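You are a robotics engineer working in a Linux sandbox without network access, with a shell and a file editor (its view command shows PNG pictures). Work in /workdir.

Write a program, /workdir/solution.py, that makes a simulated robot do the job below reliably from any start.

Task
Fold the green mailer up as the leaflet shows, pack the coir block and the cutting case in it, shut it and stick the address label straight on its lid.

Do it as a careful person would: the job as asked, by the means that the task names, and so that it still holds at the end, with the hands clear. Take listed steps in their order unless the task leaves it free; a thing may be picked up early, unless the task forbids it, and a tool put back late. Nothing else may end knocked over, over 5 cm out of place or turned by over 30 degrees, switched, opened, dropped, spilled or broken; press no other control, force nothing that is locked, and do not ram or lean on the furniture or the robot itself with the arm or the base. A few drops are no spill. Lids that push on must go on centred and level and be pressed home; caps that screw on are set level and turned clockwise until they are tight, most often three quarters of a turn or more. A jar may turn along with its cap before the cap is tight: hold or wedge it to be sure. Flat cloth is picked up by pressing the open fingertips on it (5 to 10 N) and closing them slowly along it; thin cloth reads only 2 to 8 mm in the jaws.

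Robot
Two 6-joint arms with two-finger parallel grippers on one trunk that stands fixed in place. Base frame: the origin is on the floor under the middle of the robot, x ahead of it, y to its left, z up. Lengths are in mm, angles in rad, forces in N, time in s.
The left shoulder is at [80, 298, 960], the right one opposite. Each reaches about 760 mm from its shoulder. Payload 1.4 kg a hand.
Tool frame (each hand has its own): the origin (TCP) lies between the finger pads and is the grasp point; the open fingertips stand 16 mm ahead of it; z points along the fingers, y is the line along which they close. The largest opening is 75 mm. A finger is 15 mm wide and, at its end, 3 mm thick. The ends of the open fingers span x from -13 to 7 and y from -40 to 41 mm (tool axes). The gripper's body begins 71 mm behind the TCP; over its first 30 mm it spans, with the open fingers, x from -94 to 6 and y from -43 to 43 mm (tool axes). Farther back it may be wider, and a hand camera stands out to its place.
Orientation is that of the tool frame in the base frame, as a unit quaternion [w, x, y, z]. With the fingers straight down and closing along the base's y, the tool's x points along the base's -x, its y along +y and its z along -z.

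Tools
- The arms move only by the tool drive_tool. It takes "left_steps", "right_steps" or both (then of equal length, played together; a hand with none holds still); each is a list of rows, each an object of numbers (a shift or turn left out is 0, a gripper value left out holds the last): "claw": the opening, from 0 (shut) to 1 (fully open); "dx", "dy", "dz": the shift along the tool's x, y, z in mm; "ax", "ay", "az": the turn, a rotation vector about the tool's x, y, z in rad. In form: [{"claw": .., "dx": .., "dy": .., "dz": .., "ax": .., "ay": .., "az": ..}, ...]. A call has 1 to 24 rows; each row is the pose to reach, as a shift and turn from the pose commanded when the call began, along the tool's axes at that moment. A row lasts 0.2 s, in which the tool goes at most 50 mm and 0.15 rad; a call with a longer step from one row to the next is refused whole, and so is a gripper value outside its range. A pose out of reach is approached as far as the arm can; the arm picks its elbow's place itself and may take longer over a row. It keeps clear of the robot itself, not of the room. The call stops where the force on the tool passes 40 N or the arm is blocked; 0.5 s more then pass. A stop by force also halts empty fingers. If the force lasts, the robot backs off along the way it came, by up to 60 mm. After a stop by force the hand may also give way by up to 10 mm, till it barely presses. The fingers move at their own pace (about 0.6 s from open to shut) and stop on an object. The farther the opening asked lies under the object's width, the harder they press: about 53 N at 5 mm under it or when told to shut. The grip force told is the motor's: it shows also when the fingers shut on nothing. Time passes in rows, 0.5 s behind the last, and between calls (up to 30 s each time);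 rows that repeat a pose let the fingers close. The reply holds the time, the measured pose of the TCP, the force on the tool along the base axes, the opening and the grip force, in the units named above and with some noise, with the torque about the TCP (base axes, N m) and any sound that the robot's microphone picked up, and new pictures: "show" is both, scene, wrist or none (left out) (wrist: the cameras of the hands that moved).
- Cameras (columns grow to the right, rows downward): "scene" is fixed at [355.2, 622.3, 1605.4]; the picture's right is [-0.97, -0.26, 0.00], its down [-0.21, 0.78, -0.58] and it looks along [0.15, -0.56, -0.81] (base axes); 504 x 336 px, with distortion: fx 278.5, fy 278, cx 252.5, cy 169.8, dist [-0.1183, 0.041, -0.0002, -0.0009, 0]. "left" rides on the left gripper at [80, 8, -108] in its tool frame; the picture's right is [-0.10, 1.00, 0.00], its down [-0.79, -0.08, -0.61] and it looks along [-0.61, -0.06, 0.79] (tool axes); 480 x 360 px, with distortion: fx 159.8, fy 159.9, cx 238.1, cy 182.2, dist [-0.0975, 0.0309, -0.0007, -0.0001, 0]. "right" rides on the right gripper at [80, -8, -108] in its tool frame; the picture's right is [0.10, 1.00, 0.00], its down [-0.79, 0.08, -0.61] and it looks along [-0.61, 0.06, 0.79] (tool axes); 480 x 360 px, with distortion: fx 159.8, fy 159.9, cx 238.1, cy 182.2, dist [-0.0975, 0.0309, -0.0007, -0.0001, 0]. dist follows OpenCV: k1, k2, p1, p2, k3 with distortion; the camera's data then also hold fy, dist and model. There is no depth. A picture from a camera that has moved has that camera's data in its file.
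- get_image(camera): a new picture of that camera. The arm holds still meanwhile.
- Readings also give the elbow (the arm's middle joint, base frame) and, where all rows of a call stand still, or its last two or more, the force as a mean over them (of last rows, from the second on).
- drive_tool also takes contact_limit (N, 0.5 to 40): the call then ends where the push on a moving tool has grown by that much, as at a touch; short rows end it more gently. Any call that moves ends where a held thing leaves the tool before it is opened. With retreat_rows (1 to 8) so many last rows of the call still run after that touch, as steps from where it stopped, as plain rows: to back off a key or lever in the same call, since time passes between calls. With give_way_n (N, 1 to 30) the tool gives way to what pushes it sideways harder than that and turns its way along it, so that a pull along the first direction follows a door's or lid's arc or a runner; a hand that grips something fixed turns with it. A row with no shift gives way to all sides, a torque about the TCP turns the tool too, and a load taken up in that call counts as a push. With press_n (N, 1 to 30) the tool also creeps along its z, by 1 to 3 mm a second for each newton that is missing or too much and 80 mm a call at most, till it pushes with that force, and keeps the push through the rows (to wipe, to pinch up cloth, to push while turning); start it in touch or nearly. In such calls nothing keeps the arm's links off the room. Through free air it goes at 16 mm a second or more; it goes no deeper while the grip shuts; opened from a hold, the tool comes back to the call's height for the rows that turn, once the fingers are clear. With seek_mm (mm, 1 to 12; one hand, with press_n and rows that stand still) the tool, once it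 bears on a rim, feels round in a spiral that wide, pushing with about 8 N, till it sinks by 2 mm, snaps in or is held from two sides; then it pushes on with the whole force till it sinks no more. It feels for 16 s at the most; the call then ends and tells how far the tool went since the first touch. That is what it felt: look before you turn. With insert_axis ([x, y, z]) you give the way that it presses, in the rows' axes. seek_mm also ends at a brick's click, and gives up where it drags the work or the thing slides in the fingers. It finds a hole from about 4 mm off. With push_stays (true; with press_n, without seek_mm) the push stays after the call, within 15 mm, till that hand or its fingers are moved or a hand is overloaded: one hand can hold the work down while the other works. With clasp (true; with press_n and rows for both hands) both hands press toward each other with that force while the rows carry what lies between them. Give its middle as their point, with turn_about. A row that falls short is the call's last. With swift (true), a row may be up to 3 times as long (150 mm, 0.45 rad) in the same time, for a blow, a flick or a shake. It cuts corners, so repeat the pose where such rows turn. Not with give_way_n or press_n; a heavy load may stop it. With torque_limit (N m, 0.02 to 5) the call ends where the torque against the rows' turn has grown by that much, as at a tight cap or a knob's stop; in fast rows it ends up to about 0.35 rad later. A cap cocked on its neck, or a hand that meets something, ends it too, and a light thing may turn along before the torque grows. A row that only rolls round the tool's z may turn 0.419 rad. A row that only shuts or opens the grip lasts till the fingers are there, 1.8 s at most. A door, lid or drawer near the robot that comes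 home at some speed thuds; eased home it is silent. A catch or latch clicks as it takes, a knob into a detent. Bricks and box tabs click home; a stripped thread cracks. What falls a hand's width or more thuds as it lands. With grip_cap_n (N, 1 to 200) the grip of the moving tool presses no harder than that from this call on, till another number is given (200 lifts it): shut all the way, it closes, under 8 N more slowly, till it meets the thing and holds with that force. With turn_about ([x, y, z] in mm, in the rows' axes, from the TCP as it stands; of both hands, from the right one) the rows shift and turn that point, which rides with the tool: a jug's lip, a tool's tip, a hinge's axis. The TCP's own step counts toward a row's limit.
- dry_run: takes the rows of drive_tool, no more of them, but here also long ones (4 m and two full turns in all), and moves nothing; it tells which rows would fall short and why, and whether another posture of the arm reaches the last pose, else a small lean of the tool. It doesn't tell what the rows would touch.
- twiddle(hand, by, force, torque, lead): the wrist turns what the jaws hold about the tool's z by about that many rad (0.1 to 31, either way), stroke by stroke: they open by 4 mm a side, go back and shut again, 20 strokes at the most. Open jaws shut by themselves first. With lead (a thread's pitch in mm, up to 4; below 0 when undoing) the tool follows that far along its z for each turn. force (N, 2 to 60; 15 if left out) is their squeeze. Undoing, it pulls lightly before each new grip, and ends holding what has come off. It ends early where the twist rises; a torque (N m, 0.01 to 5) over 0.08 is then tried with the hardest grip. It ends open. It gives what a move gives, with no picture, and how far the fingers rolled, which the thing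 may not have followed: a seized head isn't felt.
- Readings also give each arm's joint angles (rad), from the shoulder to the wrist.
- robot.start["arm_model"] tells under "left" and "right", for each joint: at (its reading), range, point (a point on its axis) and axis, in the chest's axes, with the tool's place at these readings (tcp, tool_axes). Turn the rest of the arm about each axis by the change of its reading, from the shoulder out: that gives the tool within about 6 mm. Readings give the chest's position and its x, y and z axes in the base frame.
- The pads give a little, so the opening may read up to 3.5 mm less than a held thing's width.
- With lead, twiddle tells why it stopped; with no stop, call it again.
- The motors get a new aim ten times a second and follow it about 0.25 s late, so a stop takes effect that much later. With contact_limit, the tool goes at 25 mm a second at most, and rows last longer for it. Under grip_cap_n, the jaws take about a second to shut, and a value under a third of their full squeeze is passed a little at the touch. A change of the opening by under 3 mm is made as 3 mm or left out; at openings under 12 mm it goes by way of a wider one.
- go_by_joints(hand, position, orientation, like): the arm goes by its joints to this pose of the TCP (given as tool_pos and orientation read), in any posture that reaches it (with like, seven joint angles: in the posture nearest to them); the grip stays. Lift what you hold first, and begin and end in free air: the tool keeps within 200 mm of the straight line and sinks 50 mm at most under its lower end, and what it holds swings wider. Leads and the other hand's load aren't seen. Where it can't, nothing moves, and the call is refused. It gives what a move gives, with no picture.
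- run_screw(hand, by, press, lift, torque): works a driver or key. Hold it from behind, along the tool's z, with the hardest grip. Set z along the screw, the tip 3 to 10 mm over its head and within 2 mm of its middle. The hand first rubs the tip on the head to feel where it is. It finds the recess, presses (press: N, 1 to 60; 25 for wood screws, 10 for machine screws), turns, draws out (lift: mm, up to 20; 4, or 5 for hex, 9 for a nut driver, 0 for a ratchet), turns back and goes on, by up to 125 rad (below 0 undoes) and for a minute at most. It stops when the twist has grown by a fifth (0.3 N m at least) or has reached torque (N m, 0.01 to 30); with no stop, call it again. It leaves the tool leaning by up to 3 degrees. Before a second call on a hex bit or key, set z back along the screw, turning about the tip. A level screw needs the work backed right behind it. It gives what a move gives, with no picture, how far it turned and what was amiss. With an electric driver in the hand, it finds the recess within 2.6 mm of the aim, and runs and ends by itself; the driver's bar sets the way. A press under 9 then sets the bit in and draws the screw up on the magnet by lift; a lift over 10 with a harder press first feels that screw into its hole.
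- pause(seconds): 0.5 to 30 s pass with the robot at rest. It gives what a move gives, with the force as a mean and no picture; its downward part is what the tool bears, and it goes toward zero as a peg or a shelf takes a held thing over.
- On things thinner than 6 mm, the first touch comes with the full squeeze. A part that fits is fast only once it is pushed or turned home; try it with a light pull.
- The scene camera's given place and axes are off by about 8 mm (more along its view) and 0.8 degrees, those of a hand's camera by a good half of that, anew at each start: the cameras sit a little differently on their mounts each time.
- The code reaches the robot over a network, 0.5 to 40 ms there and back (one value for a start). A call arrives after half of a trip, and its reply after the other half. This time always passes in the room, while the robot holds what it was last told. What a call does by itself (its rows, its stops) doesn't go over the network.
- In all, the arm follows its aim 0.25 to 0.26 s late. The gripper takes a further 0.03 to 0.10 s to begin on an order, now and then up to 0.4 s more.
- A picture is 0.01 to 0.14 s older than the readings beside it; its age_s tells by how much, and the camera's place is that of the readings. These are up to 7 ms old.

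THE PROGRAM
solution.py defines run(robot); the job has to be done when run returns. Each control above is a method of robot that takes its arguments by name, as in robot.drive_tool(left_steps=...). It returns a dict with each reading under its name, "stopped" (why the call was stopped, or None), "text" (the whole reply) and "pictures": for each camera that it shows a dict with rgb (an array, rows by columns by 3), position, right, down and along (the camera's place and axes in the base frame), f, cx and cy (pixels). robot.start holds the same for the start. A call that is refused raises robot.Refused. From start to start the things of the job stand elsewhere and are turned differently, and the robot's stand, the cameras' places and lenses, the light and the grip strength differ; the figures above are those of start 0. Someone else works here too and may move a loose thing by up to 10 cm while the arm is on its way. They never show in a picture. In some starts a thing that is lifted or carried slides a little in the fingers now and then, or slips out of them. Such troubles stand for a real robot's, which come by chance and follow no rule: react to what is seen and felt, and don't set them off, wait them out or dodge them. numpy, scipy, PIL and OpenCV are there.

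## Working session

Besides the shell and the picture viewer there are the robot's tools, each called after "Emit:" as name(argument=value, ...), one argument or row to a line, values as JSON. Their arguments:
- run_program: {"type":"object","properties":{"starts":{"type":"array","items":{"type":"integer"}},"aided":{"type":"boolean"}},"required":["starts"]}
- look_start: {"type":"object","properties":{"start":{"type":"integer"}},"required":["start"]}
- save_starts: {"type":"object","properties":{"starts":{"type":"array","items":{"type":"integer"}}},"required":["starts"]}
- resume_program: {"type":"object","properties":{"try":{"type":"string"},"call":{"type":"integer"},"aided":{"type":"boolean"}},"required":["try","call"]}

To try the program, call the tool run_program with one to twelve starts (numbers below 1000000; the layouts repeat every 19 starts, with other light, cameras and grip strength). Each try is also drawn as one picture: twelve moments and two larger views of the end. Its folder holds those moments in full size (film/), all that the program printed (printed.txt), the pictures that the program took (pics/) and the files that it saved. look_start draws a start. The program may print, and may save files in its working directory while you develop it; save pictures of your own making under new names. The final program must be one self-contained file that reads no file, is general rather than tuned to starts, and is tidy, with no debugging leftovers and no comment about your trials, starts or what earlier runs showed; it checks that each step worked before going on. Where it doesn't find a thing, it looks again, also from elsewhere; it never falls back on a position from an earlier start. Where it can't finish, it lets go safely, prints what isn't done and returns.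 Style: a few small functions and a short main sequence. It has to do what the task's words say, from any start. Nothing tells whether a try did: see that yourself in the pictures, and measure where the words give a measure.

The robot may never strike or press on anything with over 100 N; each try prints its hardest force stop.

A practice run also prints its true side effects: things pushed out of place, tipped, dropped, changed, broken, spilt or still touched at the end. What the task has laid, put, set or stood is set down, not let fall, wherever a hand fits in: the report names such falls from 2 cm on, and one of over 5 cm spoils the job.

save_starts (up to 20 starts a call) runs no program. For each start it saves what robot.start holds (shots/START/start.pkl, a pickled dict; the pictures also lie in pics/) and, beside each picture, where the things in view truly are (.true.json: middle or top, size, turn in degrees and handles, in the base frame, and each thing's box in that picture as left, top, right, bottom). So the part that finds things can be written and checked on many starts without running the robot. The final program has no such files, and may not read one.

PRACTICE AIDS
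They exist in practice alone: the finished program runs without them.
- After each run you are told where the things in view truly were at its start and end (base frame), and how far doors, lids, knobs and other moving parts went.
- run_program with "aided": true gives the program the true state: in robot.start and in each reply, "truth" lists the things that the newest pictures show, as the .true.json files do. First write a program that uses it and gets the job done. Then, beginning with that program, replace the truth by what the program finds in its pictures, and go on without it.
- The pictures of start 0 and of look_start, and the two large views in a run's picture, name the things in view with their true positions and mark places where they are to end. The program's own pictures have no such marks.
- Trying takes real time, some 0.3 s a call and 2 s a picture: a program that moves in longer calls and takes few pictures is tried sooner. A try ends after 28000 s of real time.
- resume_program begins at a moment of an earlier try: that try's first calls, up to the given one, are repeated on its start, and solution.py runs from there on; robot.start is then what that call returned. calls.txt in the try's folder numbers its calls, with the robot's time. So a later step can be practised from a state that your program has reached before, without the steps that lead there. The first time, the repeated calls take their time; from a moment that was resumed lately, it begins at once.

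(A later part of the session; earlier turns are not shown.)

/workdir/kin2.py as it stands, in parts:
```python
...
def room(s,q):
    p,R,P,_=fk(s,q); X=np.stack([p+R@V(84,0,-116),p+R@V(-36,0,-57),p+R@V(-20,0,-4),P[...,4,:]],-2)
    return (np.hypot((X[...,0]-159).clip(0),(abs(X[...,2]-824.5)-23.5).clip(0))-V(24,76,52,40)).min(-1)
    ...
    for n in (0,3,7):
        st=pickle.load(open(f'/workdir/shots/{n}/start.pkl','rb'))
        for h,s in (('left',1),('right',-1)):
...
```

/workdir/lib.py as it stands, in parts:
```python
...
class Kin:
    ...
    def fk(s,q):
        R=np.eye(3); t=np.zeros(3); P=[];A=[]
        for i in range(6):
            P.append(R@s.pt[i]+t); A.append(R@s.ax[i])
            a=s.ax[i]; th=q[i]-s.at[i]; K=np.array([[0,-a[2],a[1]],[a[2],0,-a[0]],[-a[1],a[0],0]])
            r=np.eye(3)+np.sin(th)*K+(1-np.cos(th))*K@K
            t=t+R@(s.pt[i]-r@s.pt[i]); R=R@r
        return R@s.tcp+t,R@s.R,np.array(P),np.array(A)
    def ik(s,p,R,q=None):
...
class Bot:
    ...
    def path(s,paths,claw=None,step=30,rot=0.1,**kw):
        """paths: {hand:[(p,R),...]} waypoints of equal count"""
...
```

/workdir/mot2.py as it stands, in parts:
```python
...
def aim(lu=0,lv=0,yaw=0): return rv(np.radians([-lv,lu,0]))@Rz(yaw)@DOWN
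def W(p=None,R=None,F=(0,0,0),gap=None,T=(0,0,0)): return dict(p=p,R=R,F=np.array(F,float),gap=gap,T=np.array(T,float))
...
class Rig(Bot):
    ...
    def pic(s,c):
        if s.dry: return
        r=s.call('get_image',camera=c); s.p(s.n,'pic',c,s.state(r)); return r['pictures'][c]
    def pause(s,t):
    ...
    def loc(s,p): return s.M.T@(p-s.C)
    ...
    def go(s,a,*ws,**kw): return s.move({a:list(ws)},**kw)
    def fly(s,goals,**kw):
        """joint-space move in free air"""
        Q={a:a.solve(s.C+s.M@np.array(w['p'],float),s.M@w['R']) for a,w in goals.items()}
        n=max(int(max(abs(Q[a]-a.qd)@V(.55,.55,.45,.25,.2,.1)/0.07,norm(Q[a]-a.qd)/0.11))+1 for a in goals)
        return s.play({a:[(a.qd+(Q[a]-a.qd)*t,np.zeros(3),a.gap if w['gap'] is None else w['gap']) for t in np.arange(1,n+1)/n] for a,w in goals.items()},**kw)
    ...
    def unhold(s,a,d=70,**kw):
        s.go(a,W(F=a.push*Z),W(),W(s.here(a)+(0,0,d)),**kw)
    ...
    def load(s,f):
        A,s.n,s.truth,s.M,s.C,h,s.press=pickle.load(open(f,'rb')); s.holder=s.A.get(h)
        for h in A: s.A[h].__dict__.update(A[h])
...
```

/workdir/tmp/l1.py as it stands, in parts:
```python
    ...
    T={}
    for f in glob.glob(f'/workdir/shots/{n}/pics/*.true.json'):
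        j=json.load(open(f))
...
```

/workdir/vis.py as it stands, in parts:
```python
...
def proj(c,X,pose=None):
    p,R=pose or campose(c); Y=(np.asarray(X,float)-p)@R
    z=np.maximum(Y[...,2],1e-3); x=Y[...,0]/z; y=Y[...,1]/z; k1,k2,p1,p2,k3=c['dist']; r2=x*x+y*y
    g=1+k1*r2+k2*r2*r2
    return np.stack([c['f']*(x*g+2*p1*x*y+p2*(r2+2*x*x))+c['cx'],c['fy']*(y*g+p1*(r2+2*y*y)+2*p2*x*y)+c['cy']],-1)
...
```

```bash
cd /workdir && ./ll | grep -v '^ ' | cut -c1-150 ; ./sheet.py last left 5 1.3 275 999 130 50 370 270
```

```text
/workdir/runs/069_start0
213 over r [-19 -41 90] d [1 1 -1] r [0 0 0] f [-0.7 -0.1 0. ] w 0.0
[(array([-0.9, -4.9, 78. ]), -78.0, 21, [796.0, 829.0])]
214 look l [15 10 150] d [2 1 -4] r [1 0 0] f [-0.6 0.1 1.2] w 0.0
[(array([0.1, -5.1, 78. ]), -78.0, 20, [796.0, 829.0])]
215 down r [-19 -41 80] d [0 1 -1] r [0 0 0] f [-0.2 -0.2 0. ] w 0.0
216 pic left lid:92 Rlid wing:103 tuck flap:88 Llid wing:103 | box [488 4 736] 10.0 tilt 0
[(array([0.1, -5.1, 72. ]), -80.0, 16, [796.0, 818.0])]
217 down r [-19 -41 72] d [0 1 -2] r [0 0 0] f [-0.3 -0.2 0.1] w 0.0
218 pic left lid:92 Rlid wing:103 tuck flap:88 Llid wing:103 | box [488 4 736] 10.0 tilt 0
[(array([1.3, -4.3, 68. ]), -81.0, 8, [796.0, 809.0])]
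219 down r [-19 -41 66] d [1 2 -1] r [0 0 0] f [-0.6 -0.1 0.1] w 0.0
220 pic left lid:92 Rlid wing:103 tuck flap:88 Llid wing:103 | box [488 4 736] 10.0 tilt 0
[(array([2.3, -4.5, 65. ]), -81.0, 3, [796.0, 804.0])]
221 press l [15 0 66] d [0 4 -5] r [1 0 1] f [-0.2 -0.4 -7.1] w 0.0
[(array([2.3, -4.5, 64. ]), -81.0, 4, [795.0, 804.0])]
222 open r [-19 -41 68] d [1 2 1] r [0 -1 0] f [-0.7 -0.2 -0.6] w 8.2
223 pic left lid:92 Rlid wing:103 tuck flap:88 Llid wing:103 | box [488 4 736] 10.0 tilt 0
[(array([2.3, -4.5, 64. ]), -81.0, 4, [795.0, 804.0])]
224 out r [-29 -41 70] d [0 -1 -3] r [0 0 0] f [-0.4 0.3 -0.1] w 8.2
225 pic left lid:92 tuck flap:88 Rlid wing:103 Llid wing:103 | box [488 4 736] 10.0 tilt 0
[(array([2.3, -4.5, 63. ]), -81.0, 4, [795.0, 800.0])]
226 out r [-43 -41 74] d [-1 -1 -3] r [0 0 0] f [0.3 -0.1 -0.5] w 8.2
227 pic left lid:92 tuck flap:88 Llid wing:103 | box [488 4 736] 10.0 tilt 0
[(array([2.3, -4.5, 62. ]), -81.0, 4, [795.0, 799.0])]
228 out r [-68 -41 79] d [5 -1 -4] r [0 0 0] f [-5.6 0.5 1. ] w 8.2 right hand out of reach, approached as far as the arm can: row 5 (row 5: the arm w
/workdir/runs/069_start0 8
```

View /workdir/tmp/c.png

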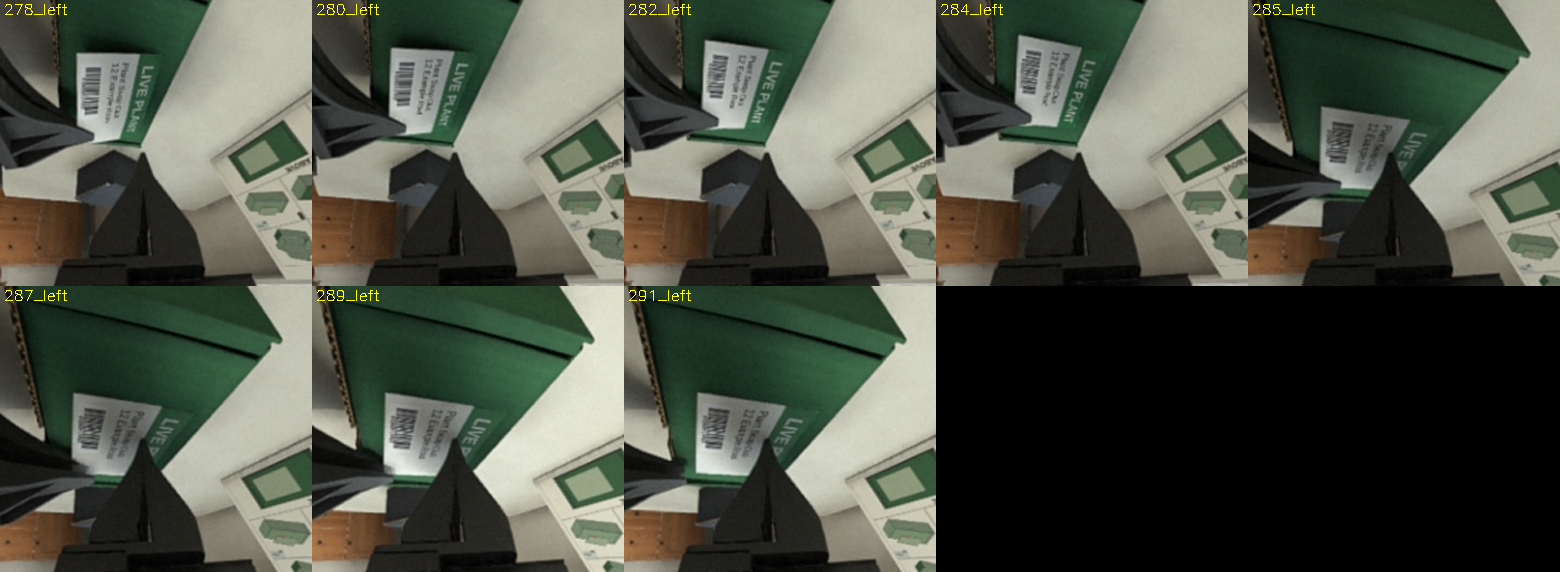

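```bash
cd /workdir && tail -1 runs/069_start0/log.txt | cut -c60-
cat > solution.py <<'EOF'
import sys
sys.path.insert(0,'/workdir')
from steps import *
def tell(b): b.p([(b.loc(V(*t['centre'])),t['yaw'],t['tilt'],t['foot_top_z']) for t in b.truth.values() if 'address' in t['name']])
def run(robot):
    b=Rig(robot); b.load('/workdir/runs/069_start0/226.pkl'); L,R=b.L,b.R
    b.go(R,W((-55,-70,110),aim(-60,0,90))); b.fly({R:W((-100,-200,170),aim(-20,0,40))})
    b.unhold(L,20,tag='up',show='wrist'); tell(b)
    for p in ((-5,0),(-25,0),(-25,-40),(-25,38),(25,38),(25,-40)):
        b.go(L,W((*p,80)),W((*p,62)),W(F=-Z*6),W(),W((*p,80)),tag='dab',show='wrist'); tell(b)
    b.go(L,W((-60,60,90),aim(-20,50,-70)),show='both'); tell(b)
EOF
./dry.py | cut -c1-160 | head -4
```

```text
nt ear:89 Lwall top:88 Linner:92 Rwall top:81 Louter:90 Rinner:98 Router:90 | box [488   4 736] 10.0 tilt 0
         gap   41 | r [-55 -70 110] low 64 mar 18(j3)
         gap   22 | r [-100 -200  170] low 113 mar 39(j2)
up       gap   58 | l [15  0 86] low 120 mar 54(j3)
dab      gap   56 | l [-5  0 80] low 116 mar 58(j3)
```

Emit:
resume_program(
  try="069_start0",
  call=227,
  aided=true,
)

```text
start 0: the program ran to its end; ended at 459 s after 10 calls; force stops 0; side effects: none; picture: runs/070_start0/film.png
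truly, at the start (base frame, mm): green mailer middle [463.0, 121.0, 736.0], turned -82.0 degrees; coir block middle [461.0, 426.0, 743.0], turned -86.0 degrees; green mailer inside top [467.0, 121.0, 738.0], turned -82.0 degrees; cutting case middle [566.0, 416.0, 743.0], turned 76.0 degrees; address label middle [530.0, -239.0, 810.0], turned -115.0 degrees; green mailer right front ear middle [399.0, -3.0, 736.0], turned to -0.0 degrees (shut 90.0, open 0.0); green mailer front wall middle [383.0, 110.0, 736.0], turned to 0.0 degrees (shut 90.0, open 0.0); green mailer right outer wall middle [480.0, -3.0, 736.0], turned to -0.0 degrees (shut 90.0, open 0.0); green mailer left front ear middle [369.0, 224.0, 736.0], turned to -0.0 degrees (shut 90.0, open 0.0); green mailer right wall top middle [484.0, -36.0, 736.0], turned to -0.0 degrees (shut 90.0, open 0.0); green mailer right inner wall middle [488.0, -68.0, 736.0], turned to -0.0 degrees (shut 90.0, open 0.0); green mailer left wall top middle [442.0, 278.0, 736.0], turned to -0.0 degrees (shut 90.0, open 0.0); green mailer left inner wall middle [438.0, 310.0, 736.0], turned to -0.0 degrees (shut 90.0, open 0.0); green mailer left outer wall middle [446.0, 245.0, 736.0], turned to -0.0 degrees (shut 90.0, open 0.0); green mailer right back ear middle [557.0, 18.0, 736.0], turned to 0.0 degrees (shut 90.0, open 0.0); green mailer left back ear middle [527.0, 245.0, 736.0], turned to 0.0 degrees (shut 90.0, open 0.0)
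truly, at the end (base frame, mm): green mailer middle [489.0, 3.0, 736.0], turned -80.0 degrees; coir block middle [461.0, 426.0, 743.0], turned -86.0 degrees; cutting case middle [566.0, 416.0, 743.0], turned 76.0 degrees; address label middle [492.0, -1.0, 795.0], turned -81.0 degrees; green mailer left wall top middle [473.0, 95.0, 796.0], turned to 87.8 degrees (shut 90.0, open 0.0); green mailer left inner wall middle [474.0, 91.0, 767.0], turned to 91.5 degrees (shut 90.0, open 0.0); green mailer left outer wall middle [472.0, 98.0, 766.0], turned to 89.5 degrees (shut 90.0, open 0.0); green mailer front wall middle [438.0, -6.0, 766.0], turned to 89.3 degrees (shut 90.0, open 0.0); green mailer lid middle [490.0, 3.0, 793.0], turned to 91.5 degrees (shut 90.0, open 0.0); green mailer right wall top middle [506.0, -88.0, 796.0], turned to 80.8 degrees (shut 90.0, open 0.0); green mailer right inner wall middle [505.0, -84.0, 768.0], turned to 98.4 degrees (shut 90.0, open 0.0); green mailer right outer wall middle [506.0, -91.0, 766.0], turned to 89.6 degrees (shut 90.0, open 0.0); label feeder middle [573.0, -259.0, 772.0], turned -115.0 degrees; leaflet middle [868.0, 52.0, 868.0], turned -90.0 degrees
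truly, parts that move: green mailer right front ear turns from 90 (shut) to 0 (open) degrees: -0 at the start, -0 to 89.4 on the way, 89.4 at the end; green mailer front wall turns from 90 (shut) to 0 (open) degrees: 0 at the start, 0 to 89.3 on the way, 89.3 at the end; green mailer right outer wall turns from 90 (shut) to 0 (open) degrees: -0 at the start, -0 to 89.6 on the way, 89.6 at the end; green mailer left front ear turns from 90 (shut) to 0 (open) degrees: -0 at the start, -0 to 89.4 on the way, 89.4 at the end; green mailer right wall top turns from 90 (shut) to 0 (open) degrees: -0 at the start, -0 to 80.8 on the way, 80.8 at the end; green mailer right inner wall turns from 90 (shut) to 0 (open) degrees: -0 at the start, -0 to 98.4 on the way, 98.4 at the end; green mailer left wall top turns from 90 (shut) to 0 (open) degrees: -0 at the start, -0 to 87.9 on the way, 87.8 at the end; green mailer left inner wall turns from 90 (shut) to 0 (open) degrees: -0 at the start, -0 to 91.5 on the way, 91.5 at the end
```

```bash
cd /workdir && ./ll | grep -v '^ ' | cut -c1-150 ; python3 - <<'EOF'
import cv2,glob
f=sorted(glob.glob('/workdir/runs/070*/film.png'))[-1]
cv2.imwrite('/workdir/tmp/c.png',cv2.imread(f)[600:])
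EOF
```

```text
/workdir/runs/070_start0
229 up l [15 0 86] d [-4 7 -13] r [2 1 1] f [-0.4 0.2 3. ] w 0.0
[(array([2.3, -4.5, 60. ]), -81.0, 3, [793.0, 797.0])]
230 dab l [-5 0 80] d [-3 7 -10] r [2 1 1] f [0. -0.4 2. ] w 0.0
[(array([3.2, -4.6, 60. ]), -81.0, 3, [793.0, 797.0])]
231 dab l [-25 0 80] d [-3 7 -12] r [2 1 1] f [-0.2 0. 3. ] w 0.0
[(array([3.2, -4.6, 60. ]), -81.0, 3, [793.0, 797.0])]
232 dab l [-25 -40 80] d [-4 8 -14] r [2 1 1] f [-0.6 0.7 3.5] w 0.0
[(array([3.2, -4.6, 60. ]), -81.0, 3, [793.0, 797.0])]
233 dab l [-25 38 80] d [-4 7 -11] r [2 1 0] f [-0.1 0.5 3.2] w 0.0
[(array([3.2, -4.6, 60. ]), -81.0, 3, [793.0, 797.0])]
234 dab l [25 38 80] d [-3 6 -10] r [1 1 0] f [0.1 0.1 2.3] w 0.0
[(array([3.2, -4.6, 60. ]), -81.0, 3, [793.0, 797.0])]
235 dab l [25 -40 80] d [-5 7 -11] r [1 1 0] f [-0.4 0.3 2.2] w 0.0
[(array([3.1, -5.6, 60. ]), -81.0, 3, [793.0, 797.0])]
[(array([3.1, -5.6, 60. ]), -81.0, 3, [793.0, 797.0])]
```

View /workdir/tmp/c.png

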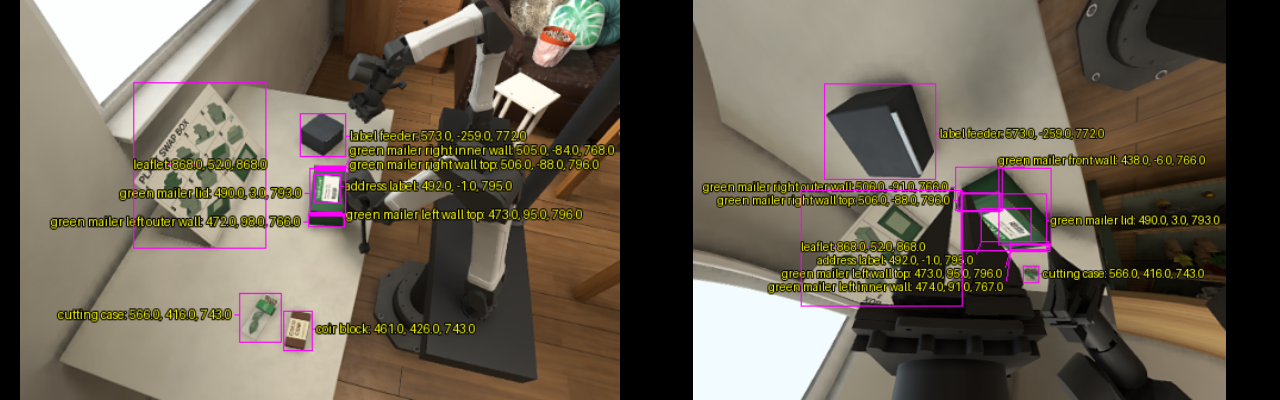

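```bash
cd /workdir
grep -h "out of reach" runs/069_start0/log.txt | cut -c80-; python3 - <<'EOF'
from mot2 import *
for r,ns in (('069',(214,221,222,224,226)),('070',(227,228,229,230,235,236))):
  for n in ns:
    A=pickle.load(open(f'runs/{r}_start0/{n}.pkl','rb'))[0]
    print(r,n,*[f"{h[0]} q-qc {1000*(a['q']-a['qc'])} dir {a['dir'].round()} F {a['F']}" for h,a in A.items() if h=='left'],'R',1000*(A['right']['q']-A['right']['qc']))
EOF
```

```text
and out of reach, approached as far as the arm can: row 5 (row 5: the arm would meet the robot's body; short by 6.0 mm and 0.0 rad)
069 214 l q-qc [  4.   -4.5   8.4   7.9 -18.6  -9.5] dir [-1.  1. -1. -1.  1.  1.] F [-9.3  4.6 -1.5] R [-3.7 -7.5  5.2  8.2  2.6  5. ]
069 221 l q-qc [  5.6 -53.6 -48.5 -36.9  16.4   4.2] dir [-1.  1.  1. -1. -1. -1.] F [ 5.  -0.9 11.3] R [-3.3 -7.4  2.9 10.5  2.4  4.9]
069 222 l q-qc [  5.7 -53.2 -49.1 -36.6  16.4   4.2] dir [-1.  1.  1. -1. -1. -1.] F [ 4.2 -1.6 11.9] R [ -3.8  22.9 -12.6 -26.8   3.3  -1.9]
069 224 l q-qc [  5.7 -53.2 -49.1 -36.6  16.4   4.2] dir [-1.  1.  1. -1. -1. -1.] F [ 3.7 -2.1 11.9] R [ -4.8  26.  -15.    5.1  -3.   -7.9]
069 226 l q-qc [  5.7 -53.2 -49.1 -36.6  16.4   4.2] dir [-1.  1.  1. -1. -1. -1.] F [ 4.8 -1.7 11.3] R [ -3.3  24.8  -9.5   0.5  -8.  -14. ]
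070 227 l q-qc [  5.5 -53.2 -49.6 -36.2  16.3   4.1] dir [-1.  1.  1. -1. -1. -1.] F [ 3.2 -1.4 12.4] R [  6.7  20.3   9.5 -11.2   9.1  -5.3]
070 228 l q-qc [  4.8 -53.4 -49.9 -35.7  14.1   3.9] dir [-1.  1.  1. -1. -1. -1.] F [ 3.8 -0.9 11.4] R [ 8.3 10.1 13.8 -9.4 12.5 -9.9]
070 229 l q-qc [ 5.4 32.2 19.8 -2.1 -3.8  3.9] dir [-1. -1. -1.  1. -1. -1.] F [ 0.2  0.4 -3.9] R [  7.8  10.6  12.8  -8.9  12.4 -10.3]
070 230 l q-qc [ 6.4 34.4  3.5 11.8 -2.8  6.3] dir [-1. -1. -1.  1. -1. -1.] F [ 4.  -2.6 -1.9] R [  8.5   9.1  14.5 -11.4  14.7  -8.3]
070 235 l q-qc [  5.4  19.6  35.3 -10.9   0.5   4.8] dir [-1. -1. -1.  1. -1. -1.] F [-3.2  1.8 -2. ] R [ 6.5  8.9 10.3 -8.9 11.7 -9.8]
070 236 l q-qc [  0.5  27.4 -15.9  18.8 -14.1  15.7] dir [ 1. -1.  1. -1.  1. -1.] F [ 5.8 -3.7 -2.7] R [ 6.8  8.9  9.9 -8.4 11.8 -9.5]
```

```bash
cd /workdir
cat vis.py tmp/t2.py; python3 - <<'EOF'
import cv2,glob,numpy as np
ims=[]
for n in range(19):
    f=glob.glob(f'/workdir/shots/{n}/pics/*scene.png')[0]; im=cv2.resize(cv2.imread(f),None,fx=.72,fy=.72,interpolation=cv2.INTER_AREA); cv2.putText(im,str(n),(3,16),0,.6,(0,255,255),2); ims.append(im)
ims.append(ims[0]*0)
cv2.imwrite('/workdir/tmp/c.png',np.vstack([np.hstack(ims[i:i+5]) for i in range(0,20,5)]))
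EOF
```

```text
import numpy as np, cv2, json
from lib import *
def load(path):
    c=json.load(open(path+'.json')); c['rgb']=cv2.imread(path+'.png')[:,:,::-1].copy(); return c
def campose(c):
    R=np.array([c['right'],c['down'],c['along']],float).T
    return np.array(c['position'],float),Rot.from_matrix(R).as_matrix()
def proj(c,X,pose=None):
    p,R=pose or campose(c); Y=(np.asarray(X,float)-p)@R
    z=np.maximum(Y[...,2],1e-3); x=Y[...,0]/z; y=Y[...,1]/z; k1,k2,p1,p2,k3=c['dist']; r2=x*x+y*y
    g=1+k1*r2+k2*r2*r2
    return np.stack([c['f']*(x*g+2*p1*x*y+p2*(r2+2*x*x))+c['cx'],c['fy']*(y*g+p1*(r2+2*y*y)+2*p2*x*y)+c['cy']],-1)
def rays(c,px,pose=None):
    p,R=pose or campose(c); px=np.asarray(px,float); xd=(px[...,0]-c['cx'])/c['f']; yd=(px[...,1]-c['cy'])/c['fy']
    k1,k2,p1,p2,k3=c['dist']; rd=np.hypot(xd,yd)+1e-9; x,y=xd,yd
    for i in range(8):
        r2=x*x+y*y; xx=xd-(2*p1*x*y+p2*(r2+2*x*x)); yy=yd-(p1*(r2+2*y*y)+2*p2*x*y); rd=np.hypot(xx,yy)+1e-9; r=np.sqrt(r2)+1e-9
        r=r-(r*(1+k1*r*r+k2*r**4)-rd)/(1+3*k1*r*r+5*k2*r**4); x=xx*r/rd; y=yy*r/rd
    return np.stack([x,y,np.ones_like(x)],-1)@R.T
def onplane(c,px,z,pose=None):
    p,R=pose or campose(c); d=rays(c,px,(p,R)); return p+d*((z-p[2])/d[...,2])[...,None]
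def rectify(c,o,M,ur,vr,s,pose=None):
    u,v=np.meshgrid(np.arange(ur[0],ur[1],1/s),np.arange(vr[1],vr[0],-1/s))
    X=o+u[...,None]*M[:,0]+v[...,None]*M[:,1]; px=proj(c,X,pose).astype(np.float32)
    return cv2.remap(c['rgb'],px[...,0],px[...,1],cv2.INTER_CUBIC)
from scipy.ndimage import map_coordinates
from scipy.optimize import least_squares
def greenness(rgb):
    f=rgb.astype(np.float32); return (f[...,1]-np.maximum(f[...,0],f[...,2]))/(f[...,1]+15)
def sample(img,px):
    px=px.astype(np.float32); sh=px.shape[:-1]
    o=cv2.remap(img,px[...,0].reshape(sh[0],-1),px[...,1].reshape(sh[0],-1),cv2.INTER_LINEAR,borderMode=cv2.BORDER_REPLICATE)
    return o.reshape(sh+img.shape[2:])
def find_edges(c,px,n,reach):
    """offset along n (px) of the nearest green-to-pale edge"""
    f=c['rgb'].astype(np.float32); t=np.arange(-reach-3,reach+3.1,0.5)
    prof=sample(f,px[:,None]+n[:,None]*t[None,:,None]); g=greenness(prof); br=prof[...,0]
    a,b=slice(0,-10),slice(10,None)
    ok=(g[:,a]>0.13)&(g[:,b]<0.09)&(br[:,b]>1.25*br[:,a])
    grad=np.gradient(br,axis=1)[:,5:-5]
    sc=np.where(ok,grad,0)*np.exp(-0.5*(t[5:-5]/(reach+1))**2); k=sc.argmax(1); i=np.arange(len(px))
    k=np.clip(k,1,sc.shape[1]-2); y0,y1,y2=grad[i,k-1],grad[i,k],grad[i,k+1]
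    off=t[5:-5][k]+0.5*np.clip(0.5*(y0-y2)/np.minimum(y0-2*y1+y2,-1e-3),-1,1)
    h,w=f.shape[:2]
    return off,(sc.max(1)>1)&(px[:,0]>3)&(px[:,0]<w-4)&(px[:,1]>3)&(px[:,1]<h-4)
HALF=[[(-98.6,0),(-103.4,8.5),(-110,10.5),(-110,93)],[(-108,93),(-106.3,116),(-92.3,140),(-58,140)],[(-53,143),(-53,155.5)],[(-49.2,157),(-46,219),(-10,219)],
 [(10,219),(46,219),(49.2,157)],[(53,155.5),(53,143)],[(58,140),(92.3,140),(106.3,116),(107.5,100)],[(116,97),(118.6,103.4),(131.7,118.3),(154.3,134.3),(186,134.3),(202.2,88)],
 [(212,80),(241.7,80),(250.7,77.6),(258.6,71),(263,60),(263,0)]]
def outline(step=4):
    P=[];N=[]
    for H in HALF:
        H=np.array(H,float)
        for a,b in zip(H,H[1:]):
            L=np.linalg.norm(b-a); n=max(1,int(L/step)); t=(np.arange(n)+.5)/n; d=(b-a)/L
            P.append(a+t[:,None]*(b-a)); N.append(np.tile([-d[1],d[0]],(n,1)))
    P=np.vstack(P);N=np.vstack(N); P=np.vstack([P,P*[1,-1]]);N=np.vstack([N,N*[1,-1]])
    return np.c_[P,np.full(len(P),3.)],np.c_[N,np.zeros(len(N))]
def upd(po,x): return po[0]+x[:3],rv(x[3:]/200)@po[1]
def meas(c,po,P,N,reach):
    px=proj(c,P,po); t=proj(c,P+np.cross([0,0,1],N)*0.5,po)-px; n=np.c_[t[:,1],-t[:,0]]; n/=np.linalg.norm(n,axis=1)[:,None]+1e-9
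    n*=np.sign(((proj(c,P+N*0.5,po)-px)*n).sum(1))[:,None]
    off,ok=find_edges(c,px,n,reach); ok&=((P-po[0])@po[1])[:,2]>30
    return px+n*off[:,None],n,ok
def fit_flat(c,po,P=None,N=None,reaches=(20,20,12,12,8,5,3,2)):
    if P is None: P,N=outline()
    p0=po
    for reach in reaches:
        q,n,ok=meas(c,po,P,N,reach)
        def f(x):
            u=upd(po,x); return np.r_[((proj(c,P[ok],u)-q[ok])*n[ok]).sum(1),(u[0]-p0[0])*0.02*reach,lg(u[1]@p0[1].T)*200*0.01*reach]
        r=least_squares(f,np.zeros(6),loss='soft_l1',f_scale=reach/8,max_nfev=10)
        po=upd(po,r.x)
    return po,ok.sum(),np.median(abs(r.fun))
import sys; sys.path.insert(0,'/workdir')
from vis import *
out,am=pickle.load(open('tmp/cal.pkl','rb'))
K={h:Kin(am[h]) for h in am}
def f(X,show=0):
    o=[]
    for h,x in zip(K,(X[:12],X[12:24])):
        k=K[h]
        for (q,lag,(p,R),(pt,Rt)) in out[h]:
            p0,R0=k.fk(q)[:2]; cp=R0.T@(p-p0); cR=R0.T@R
            p1,R1=k.fk(q+x[:6]/1000)[:2]
            pc=p1+R1@(cp+x[6:9]); Rc=R1@cR@rv(x[9:12]/1000)
            B=Rz(X[26]); pc=B@(pc-V(463,121,735))+V(463,121,735)+V(X[24],X[25],0); Rc=B@Rc
            tipc=cR.T@(V(0,0,16)-cp)
            o.append(np.r_[pc+Rc@tipc-pt-Rt@tipc,lg(Rc@Rt.T)*100])
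    if show: return np.array(o)
    return np.r_[np.concatenate(o),X[:24]/np.tile(np.r_[[60]*6,[5]*3,[10]*3],2),X[24:26]/0.05,X[26]/0.05]
r=least_squares(f,np.zeros(27)); print(f(r.x,1).std(0),r.x[:12].round(1).tolist(),r.x[12:24].round(1).tolist(),r.x[24:])
```

View /workdir/tmp/c.png

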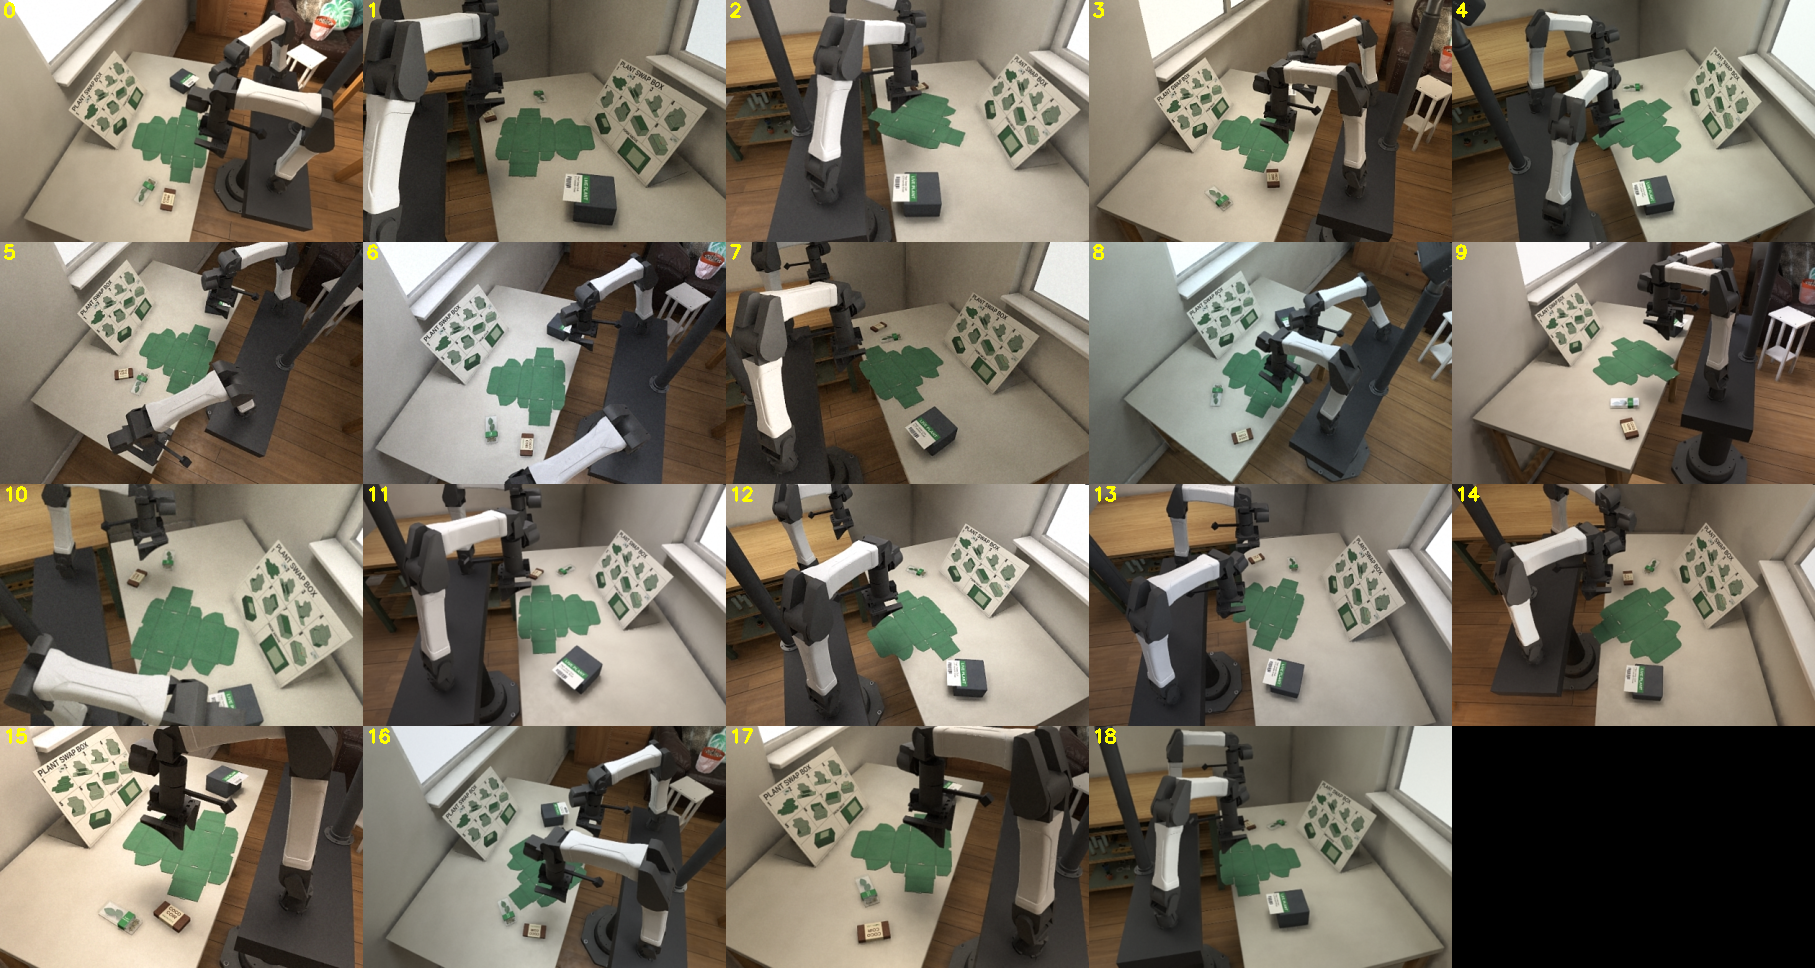

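```bash
cd /workdir && cat > tmp/e1.py <<'EOF'
import sys; sys.path.insert(0,'/workdir')
from vis import *
import glob
ims=[]
for n in range(19):
    st=pickle.load(open(f'/workdir/shots/{n}/start.pkl','rb')); c=st['pictures']['scene']
    if n==0: print(c.keys(),st.keys())
    x,y=np.meshgrid(np.arange(950,100,-4.),np.arange(700,-600,-4.),indexing='ij')
    px=proj(c,np.stack([x,y,735+0*x],-1)).astype(np.float32); im=cv2.remap(c['rgb'],px[...,0],px[...,1],cv2.INTER_LINEAR)[...,::-1].copy()
    for gx in range(200,900,100): cv2.line(im,(0,(950-gx)//4),(325,(950-gx)//4),(255,0,0) if gx in(400,700) else (255,200,150),1)
    cv2.line(im,(175,0),(175,220),(255,0,0),1)
    cv2.putText(im,str(n),(3,16),0,.6,(0,255,255),2); ims.append(im)
    T={}
    for f in glob.glob(f'/workdir/shots/{n}/pics/*.true.json'):
        j=json.load(open(f))
        for t in (j if isinstance(j,list) else j.get('things',j.get('truth'))): T[t['name']]=t
    print(n,*[(k[:5],[int(v) for v in T[k]['centre'][:2]],int(T[k]['yaw'])) for k in('green mailer','leaflet','coir block','cutting case') if k in T],T.get('leaflet',{}).get('size') if n<4 else '',np.array(st['chest position']),np.array(st['chest axes'])[0].round(3).tolist())
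ims.append(ims[0]*0)
cv2.imwrite('/workdir/tmp/c.png',np.vstack([np.hstack(ims[i:i+5]) for i in range(0,20,5)]))
EOF
python3 tmp/e1.py
```

```text
dict_keys(['position', 'right', 'down', 'along', 'f', 'cx', 'cy', 'fy', 'dist', 'model', 'age_s', 'rgb']) dict_keys(['stopped', 'text', 'time_s', 'left_tool_pos', 'left_orientation', 'left_contact_force', 'left_wrist_torque', 'left_width', 'left_grasp_force', 'left_joint angles', 'left_elbow', 'right_tool_pos', 'right_orientation', 'right_contact_force', 'right_wrist_torque', 'right_width', 'right_grasp_force', 'right_joint angles', 'right_elbow', 'chest position', 'chest axes', 'pictures', 'arm_model'])
0 ('green', [463, 121], -82) ('coir ', [461, 426], -86) ('cutti', [566, 416], 76) None [ -0.2   0.1 960. ] [1.0, -0.0, 0.0]
1 ('green', [459, 185], -107) ('coir ', [328, 377], 101) ('cutti', [597, 492], -92) None [  0.   -0.  960.1] [1.0, -0.0, 0.0]
2 ('green', [387, 83], -36) ('coir ', [473, 383], -163) ('cutti', [344, 350], -178) None [ -0.  -0. 960.] [1.0, -0.0, 0.0]
3 ('green', [493, 11], -86) ('coir ', [382, 246], 113) ('cutti', [548, 414], -24) None [  0.1  -0.3 960.1] [1.0, -0.0, 0.0]
4 ('green', [491, 171], -161) ('coir ', [415, 470], 130) ('cutti', [574, 413], 163)  [ -0.2  -0.  959.9] [1.0, -0.0, 0.0]
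5 ('green', [384, 103], -84) ('coir ', [635, 342], -144) ('cutti', [537, 347], 96)  [  0.  -0. 960.] [1.0, -0.0, 0.0]
6 ('green', [459, 78], -75) ('coir ', [420, 384], 107) ('cutti', [588, 373], -63)  [ -0.    0.  960.2] [1.0, -0.0, 0.0]
7 ('green', [480, 72], -80) ('coir ', [536, 462], 24) ('cutti', [569, 329], 177)  [ -0.1   0.  960. ] [1.0, -0.0, 0.0]
8 ('green', [422, 158], -81) ('coir ', [365, 491], 52) ('cutti', [599, 391], 122)  [ -0.1  -0.1 960. ] [1.0, -0.0, 0.0]
9 ('green', [451, -16], -31) ('coir ', [349, 460], 127) ('cutti', [415, 337], 20)  [ -0.    0.1 960. ] [1.0, -0.0, 0.0]
10 ('green', [379, 11], -122) ('coir ', [319, 303], 48) ('cutti', [476, 376], 69)  [  0.1   0.  960.1] [1.0, -0.0, 0.0]
11 ('green', [405, 69], -94) ('coir ', [408, 389], 51) ('cutti', [583, 403], 32)  [ -0.1   0.  959.9] [1.0, -0.0, 0.0]
12 ('green', [511, 2], 100) ('coir ', [403, 390], -118) ('cutti', [617, 352], 128)  [ -0.1  -0.  960.2] [1.0, -0.0, 0.0]
13 ('green', [500, 85], 61) ('coir ', [432, 473], 22) ('cutti', [640, 396], 90)  [ -0.1   0.1 960.1] [1.0, -0.0, 0.0]
14 ('green', [436, -30], -145) ('coir ', [404, 190], 94) ('cutti', [535, 277], 58)  [  0.2  -0.1 960. ] [1.0, -0.0, 0.0]
15 ('green', [359, 78], -86) ('coir ', [344, 369], 162) ('cutti', [474, 422], -11)  [ -0.   -0.1 959.9] [1.0, -0.0, 0.0]
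16 ('green', [471, 53], -121) ('coir ', [455, 328], 13) ('cutti', [596, 289], -45)  [ -0.1  -0.  959.9] [1.0, -0.0, 0.0]
17 ('green', [429, -65], -75) ('coir ', [443, 331], 31) ('cutti', [530, 200], -46)  [  0.2   0.1 960.1] [1.0, -0.0, 0.0]
18 ('green', [359, 109], -92) ('coir ', [431, 440], 115) ('cutti', [594, 414], -154)  [ -0.   -0.1 960.1] [1.0, -0.0, 0.0]
```

View /workdir/tmp/c.png

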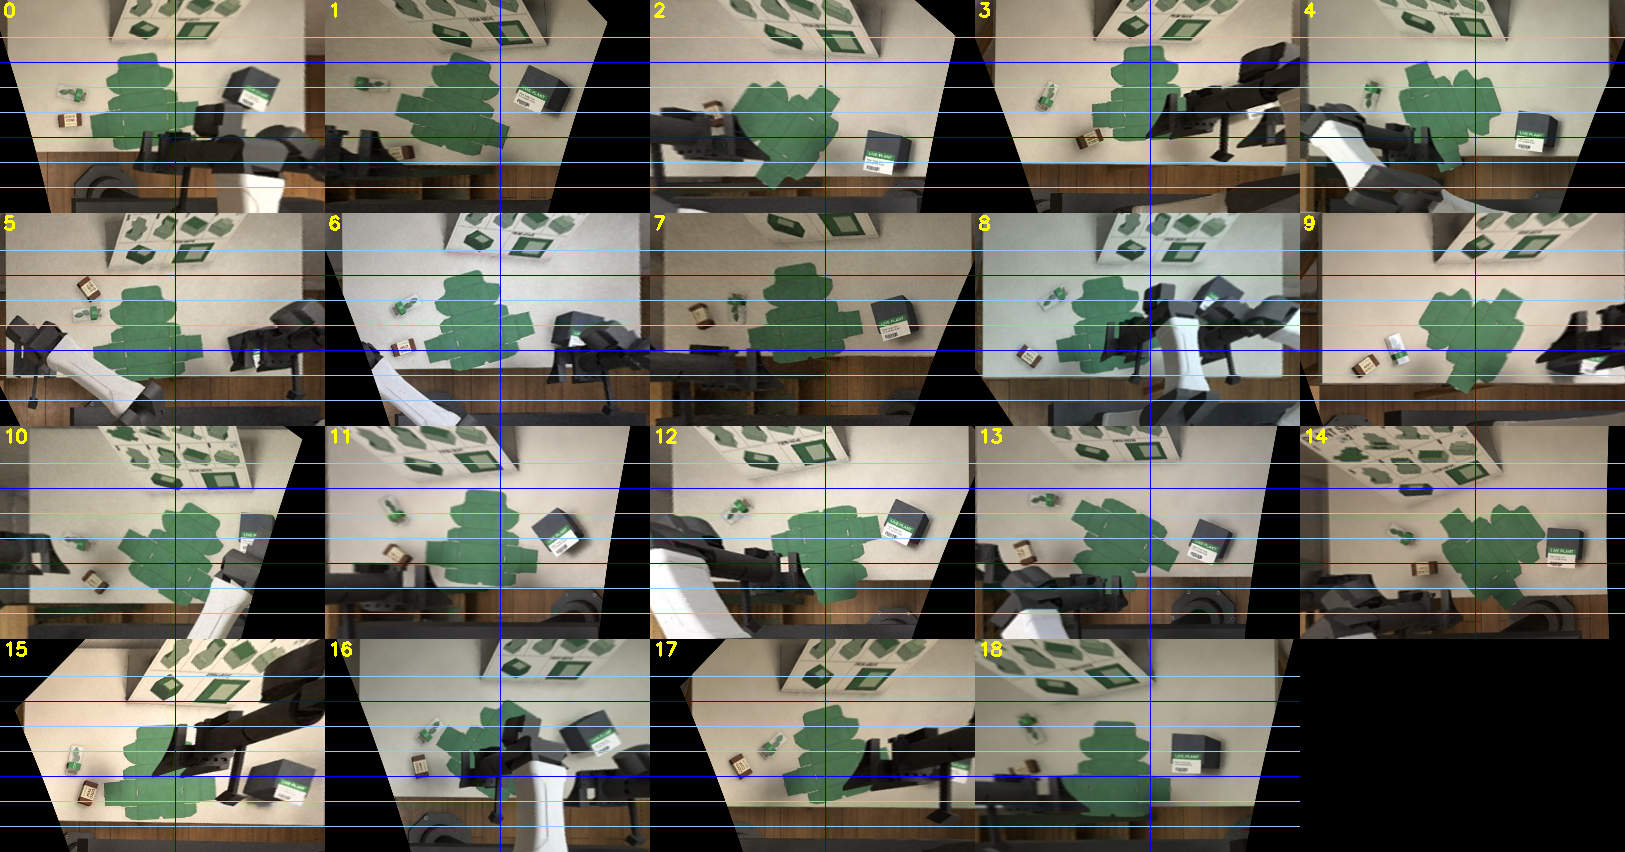

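```bash
cd /workdir
python3 - <<'EOF'
from mot2 import *
A=pickle.load(open('runs/069_start0/226.pkl','rb'))[0]['right']
q=A['qc']; p,R,P,ax=fk(-1,q); p2=p-25*R[:,2]; q2=ik(-1,p2,R)
for q in(q,q2):
    p,R,P,ax=fk(-1,q); print(np.degrees(q),room(-1,q),P,p,ax[4])
EOF
ls runs/032*; sed -n 1,40p runs/032*/solution.py
python3 - <<'EOF'
import cv2,numpy as np
from vis import *
a=cv2.imread('runs/059_start0/pics/221_left.png')[90:240,60:320]; b=cv2.imread('runs/059_start0/pics/237_left.png')[50:200,200:460]
cv2.imwrite('tmp/c.png',cv2.resize(np.hstack([a,b]),None,fx=3,fy=3,interpolation=cv2.INTER_CUBIC))
EOF
```

```text
[ 52.8  51.  119.8 -66.4  40.4 -80. ] 65.38942863519358 [[  60.  -300.   960. ]
 [  72.1 -284.1  960. ]
 [ 196.2 -120.6 1126.1]
 [ 220.5  -88.6  877. ]
 [ 263.9  -31.5  858.6]
 [ 263.9  -31.5  858.6]] [432.8 -42.1 826.6] [-0.2 -0.2 -1. ]
[ 55.7  49.  124.6 -68.5  43.2 -79. ] 42.24320225998315 [[  60.  -300.   960. ]
 [  71.3 -283.5  960. ]
 [ 183.5 -118.9 1133.3]
 [ 199.5  -95.4  882.6]
 [ 239.8  -36.4  863.4]
 [ 239.8  -36.4  863.4]] [408.8 -46.9 831.4] [-0.1 -0.2 -1. ]
body.pkl
calls.txt
film
film.png
log.txt
pics
printed.txt
solution.py
import sys,re
sys.path.insert(0,'/workdir')
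from steps import *
def run(robot):
    b=Rig(robot); b.C=V(0,0,0); rng=np.random.default_rng(0); out=[]
    for a,o in ((b.R,b.L),(b.L,b.R)):
        b.fly({o:W((250,560*o.s,900),Rz(50*o.s)@aim(0,0,0)),a:W((400,200*a.s,850),aim(0,0,0))})
        p0,R0=fk(a.s,a.qc)[:2]; n=0
        while n<170:
            T=aim(rng.uniform(-65,25),rng.uniform(-65,65),rng.uniform(-120,120)); y=a.s*rng.uniform(-120,330); z=rng.uniform(725,860)
            xs=np.r_[400,360-9*np.arange(23)]; P=np.c_[xs,0*xs+y,0*xs+z]-T@TIP
            q=ik(a.s,P,np.tile(T,(24,1,1))); ok=margin(q).min(1)>3
            if not ok[:10].all() or T[2,2]>-0.35: continue
            k=24 if ok.all() else ok.argmin(); n+=1
            r=robot.dry_run(**{a.h+'_steps':[dict(zip(('dx','dy','dz','ax','ay','az'),map(float,np.r_[R0.T@(p-p0),lg(R0.T@T)]))) for p in P[:k]]})
            out.append((a.s,q[:k],r['text']))
    pickle.dump(out,open('body.pkl','wb'))
```

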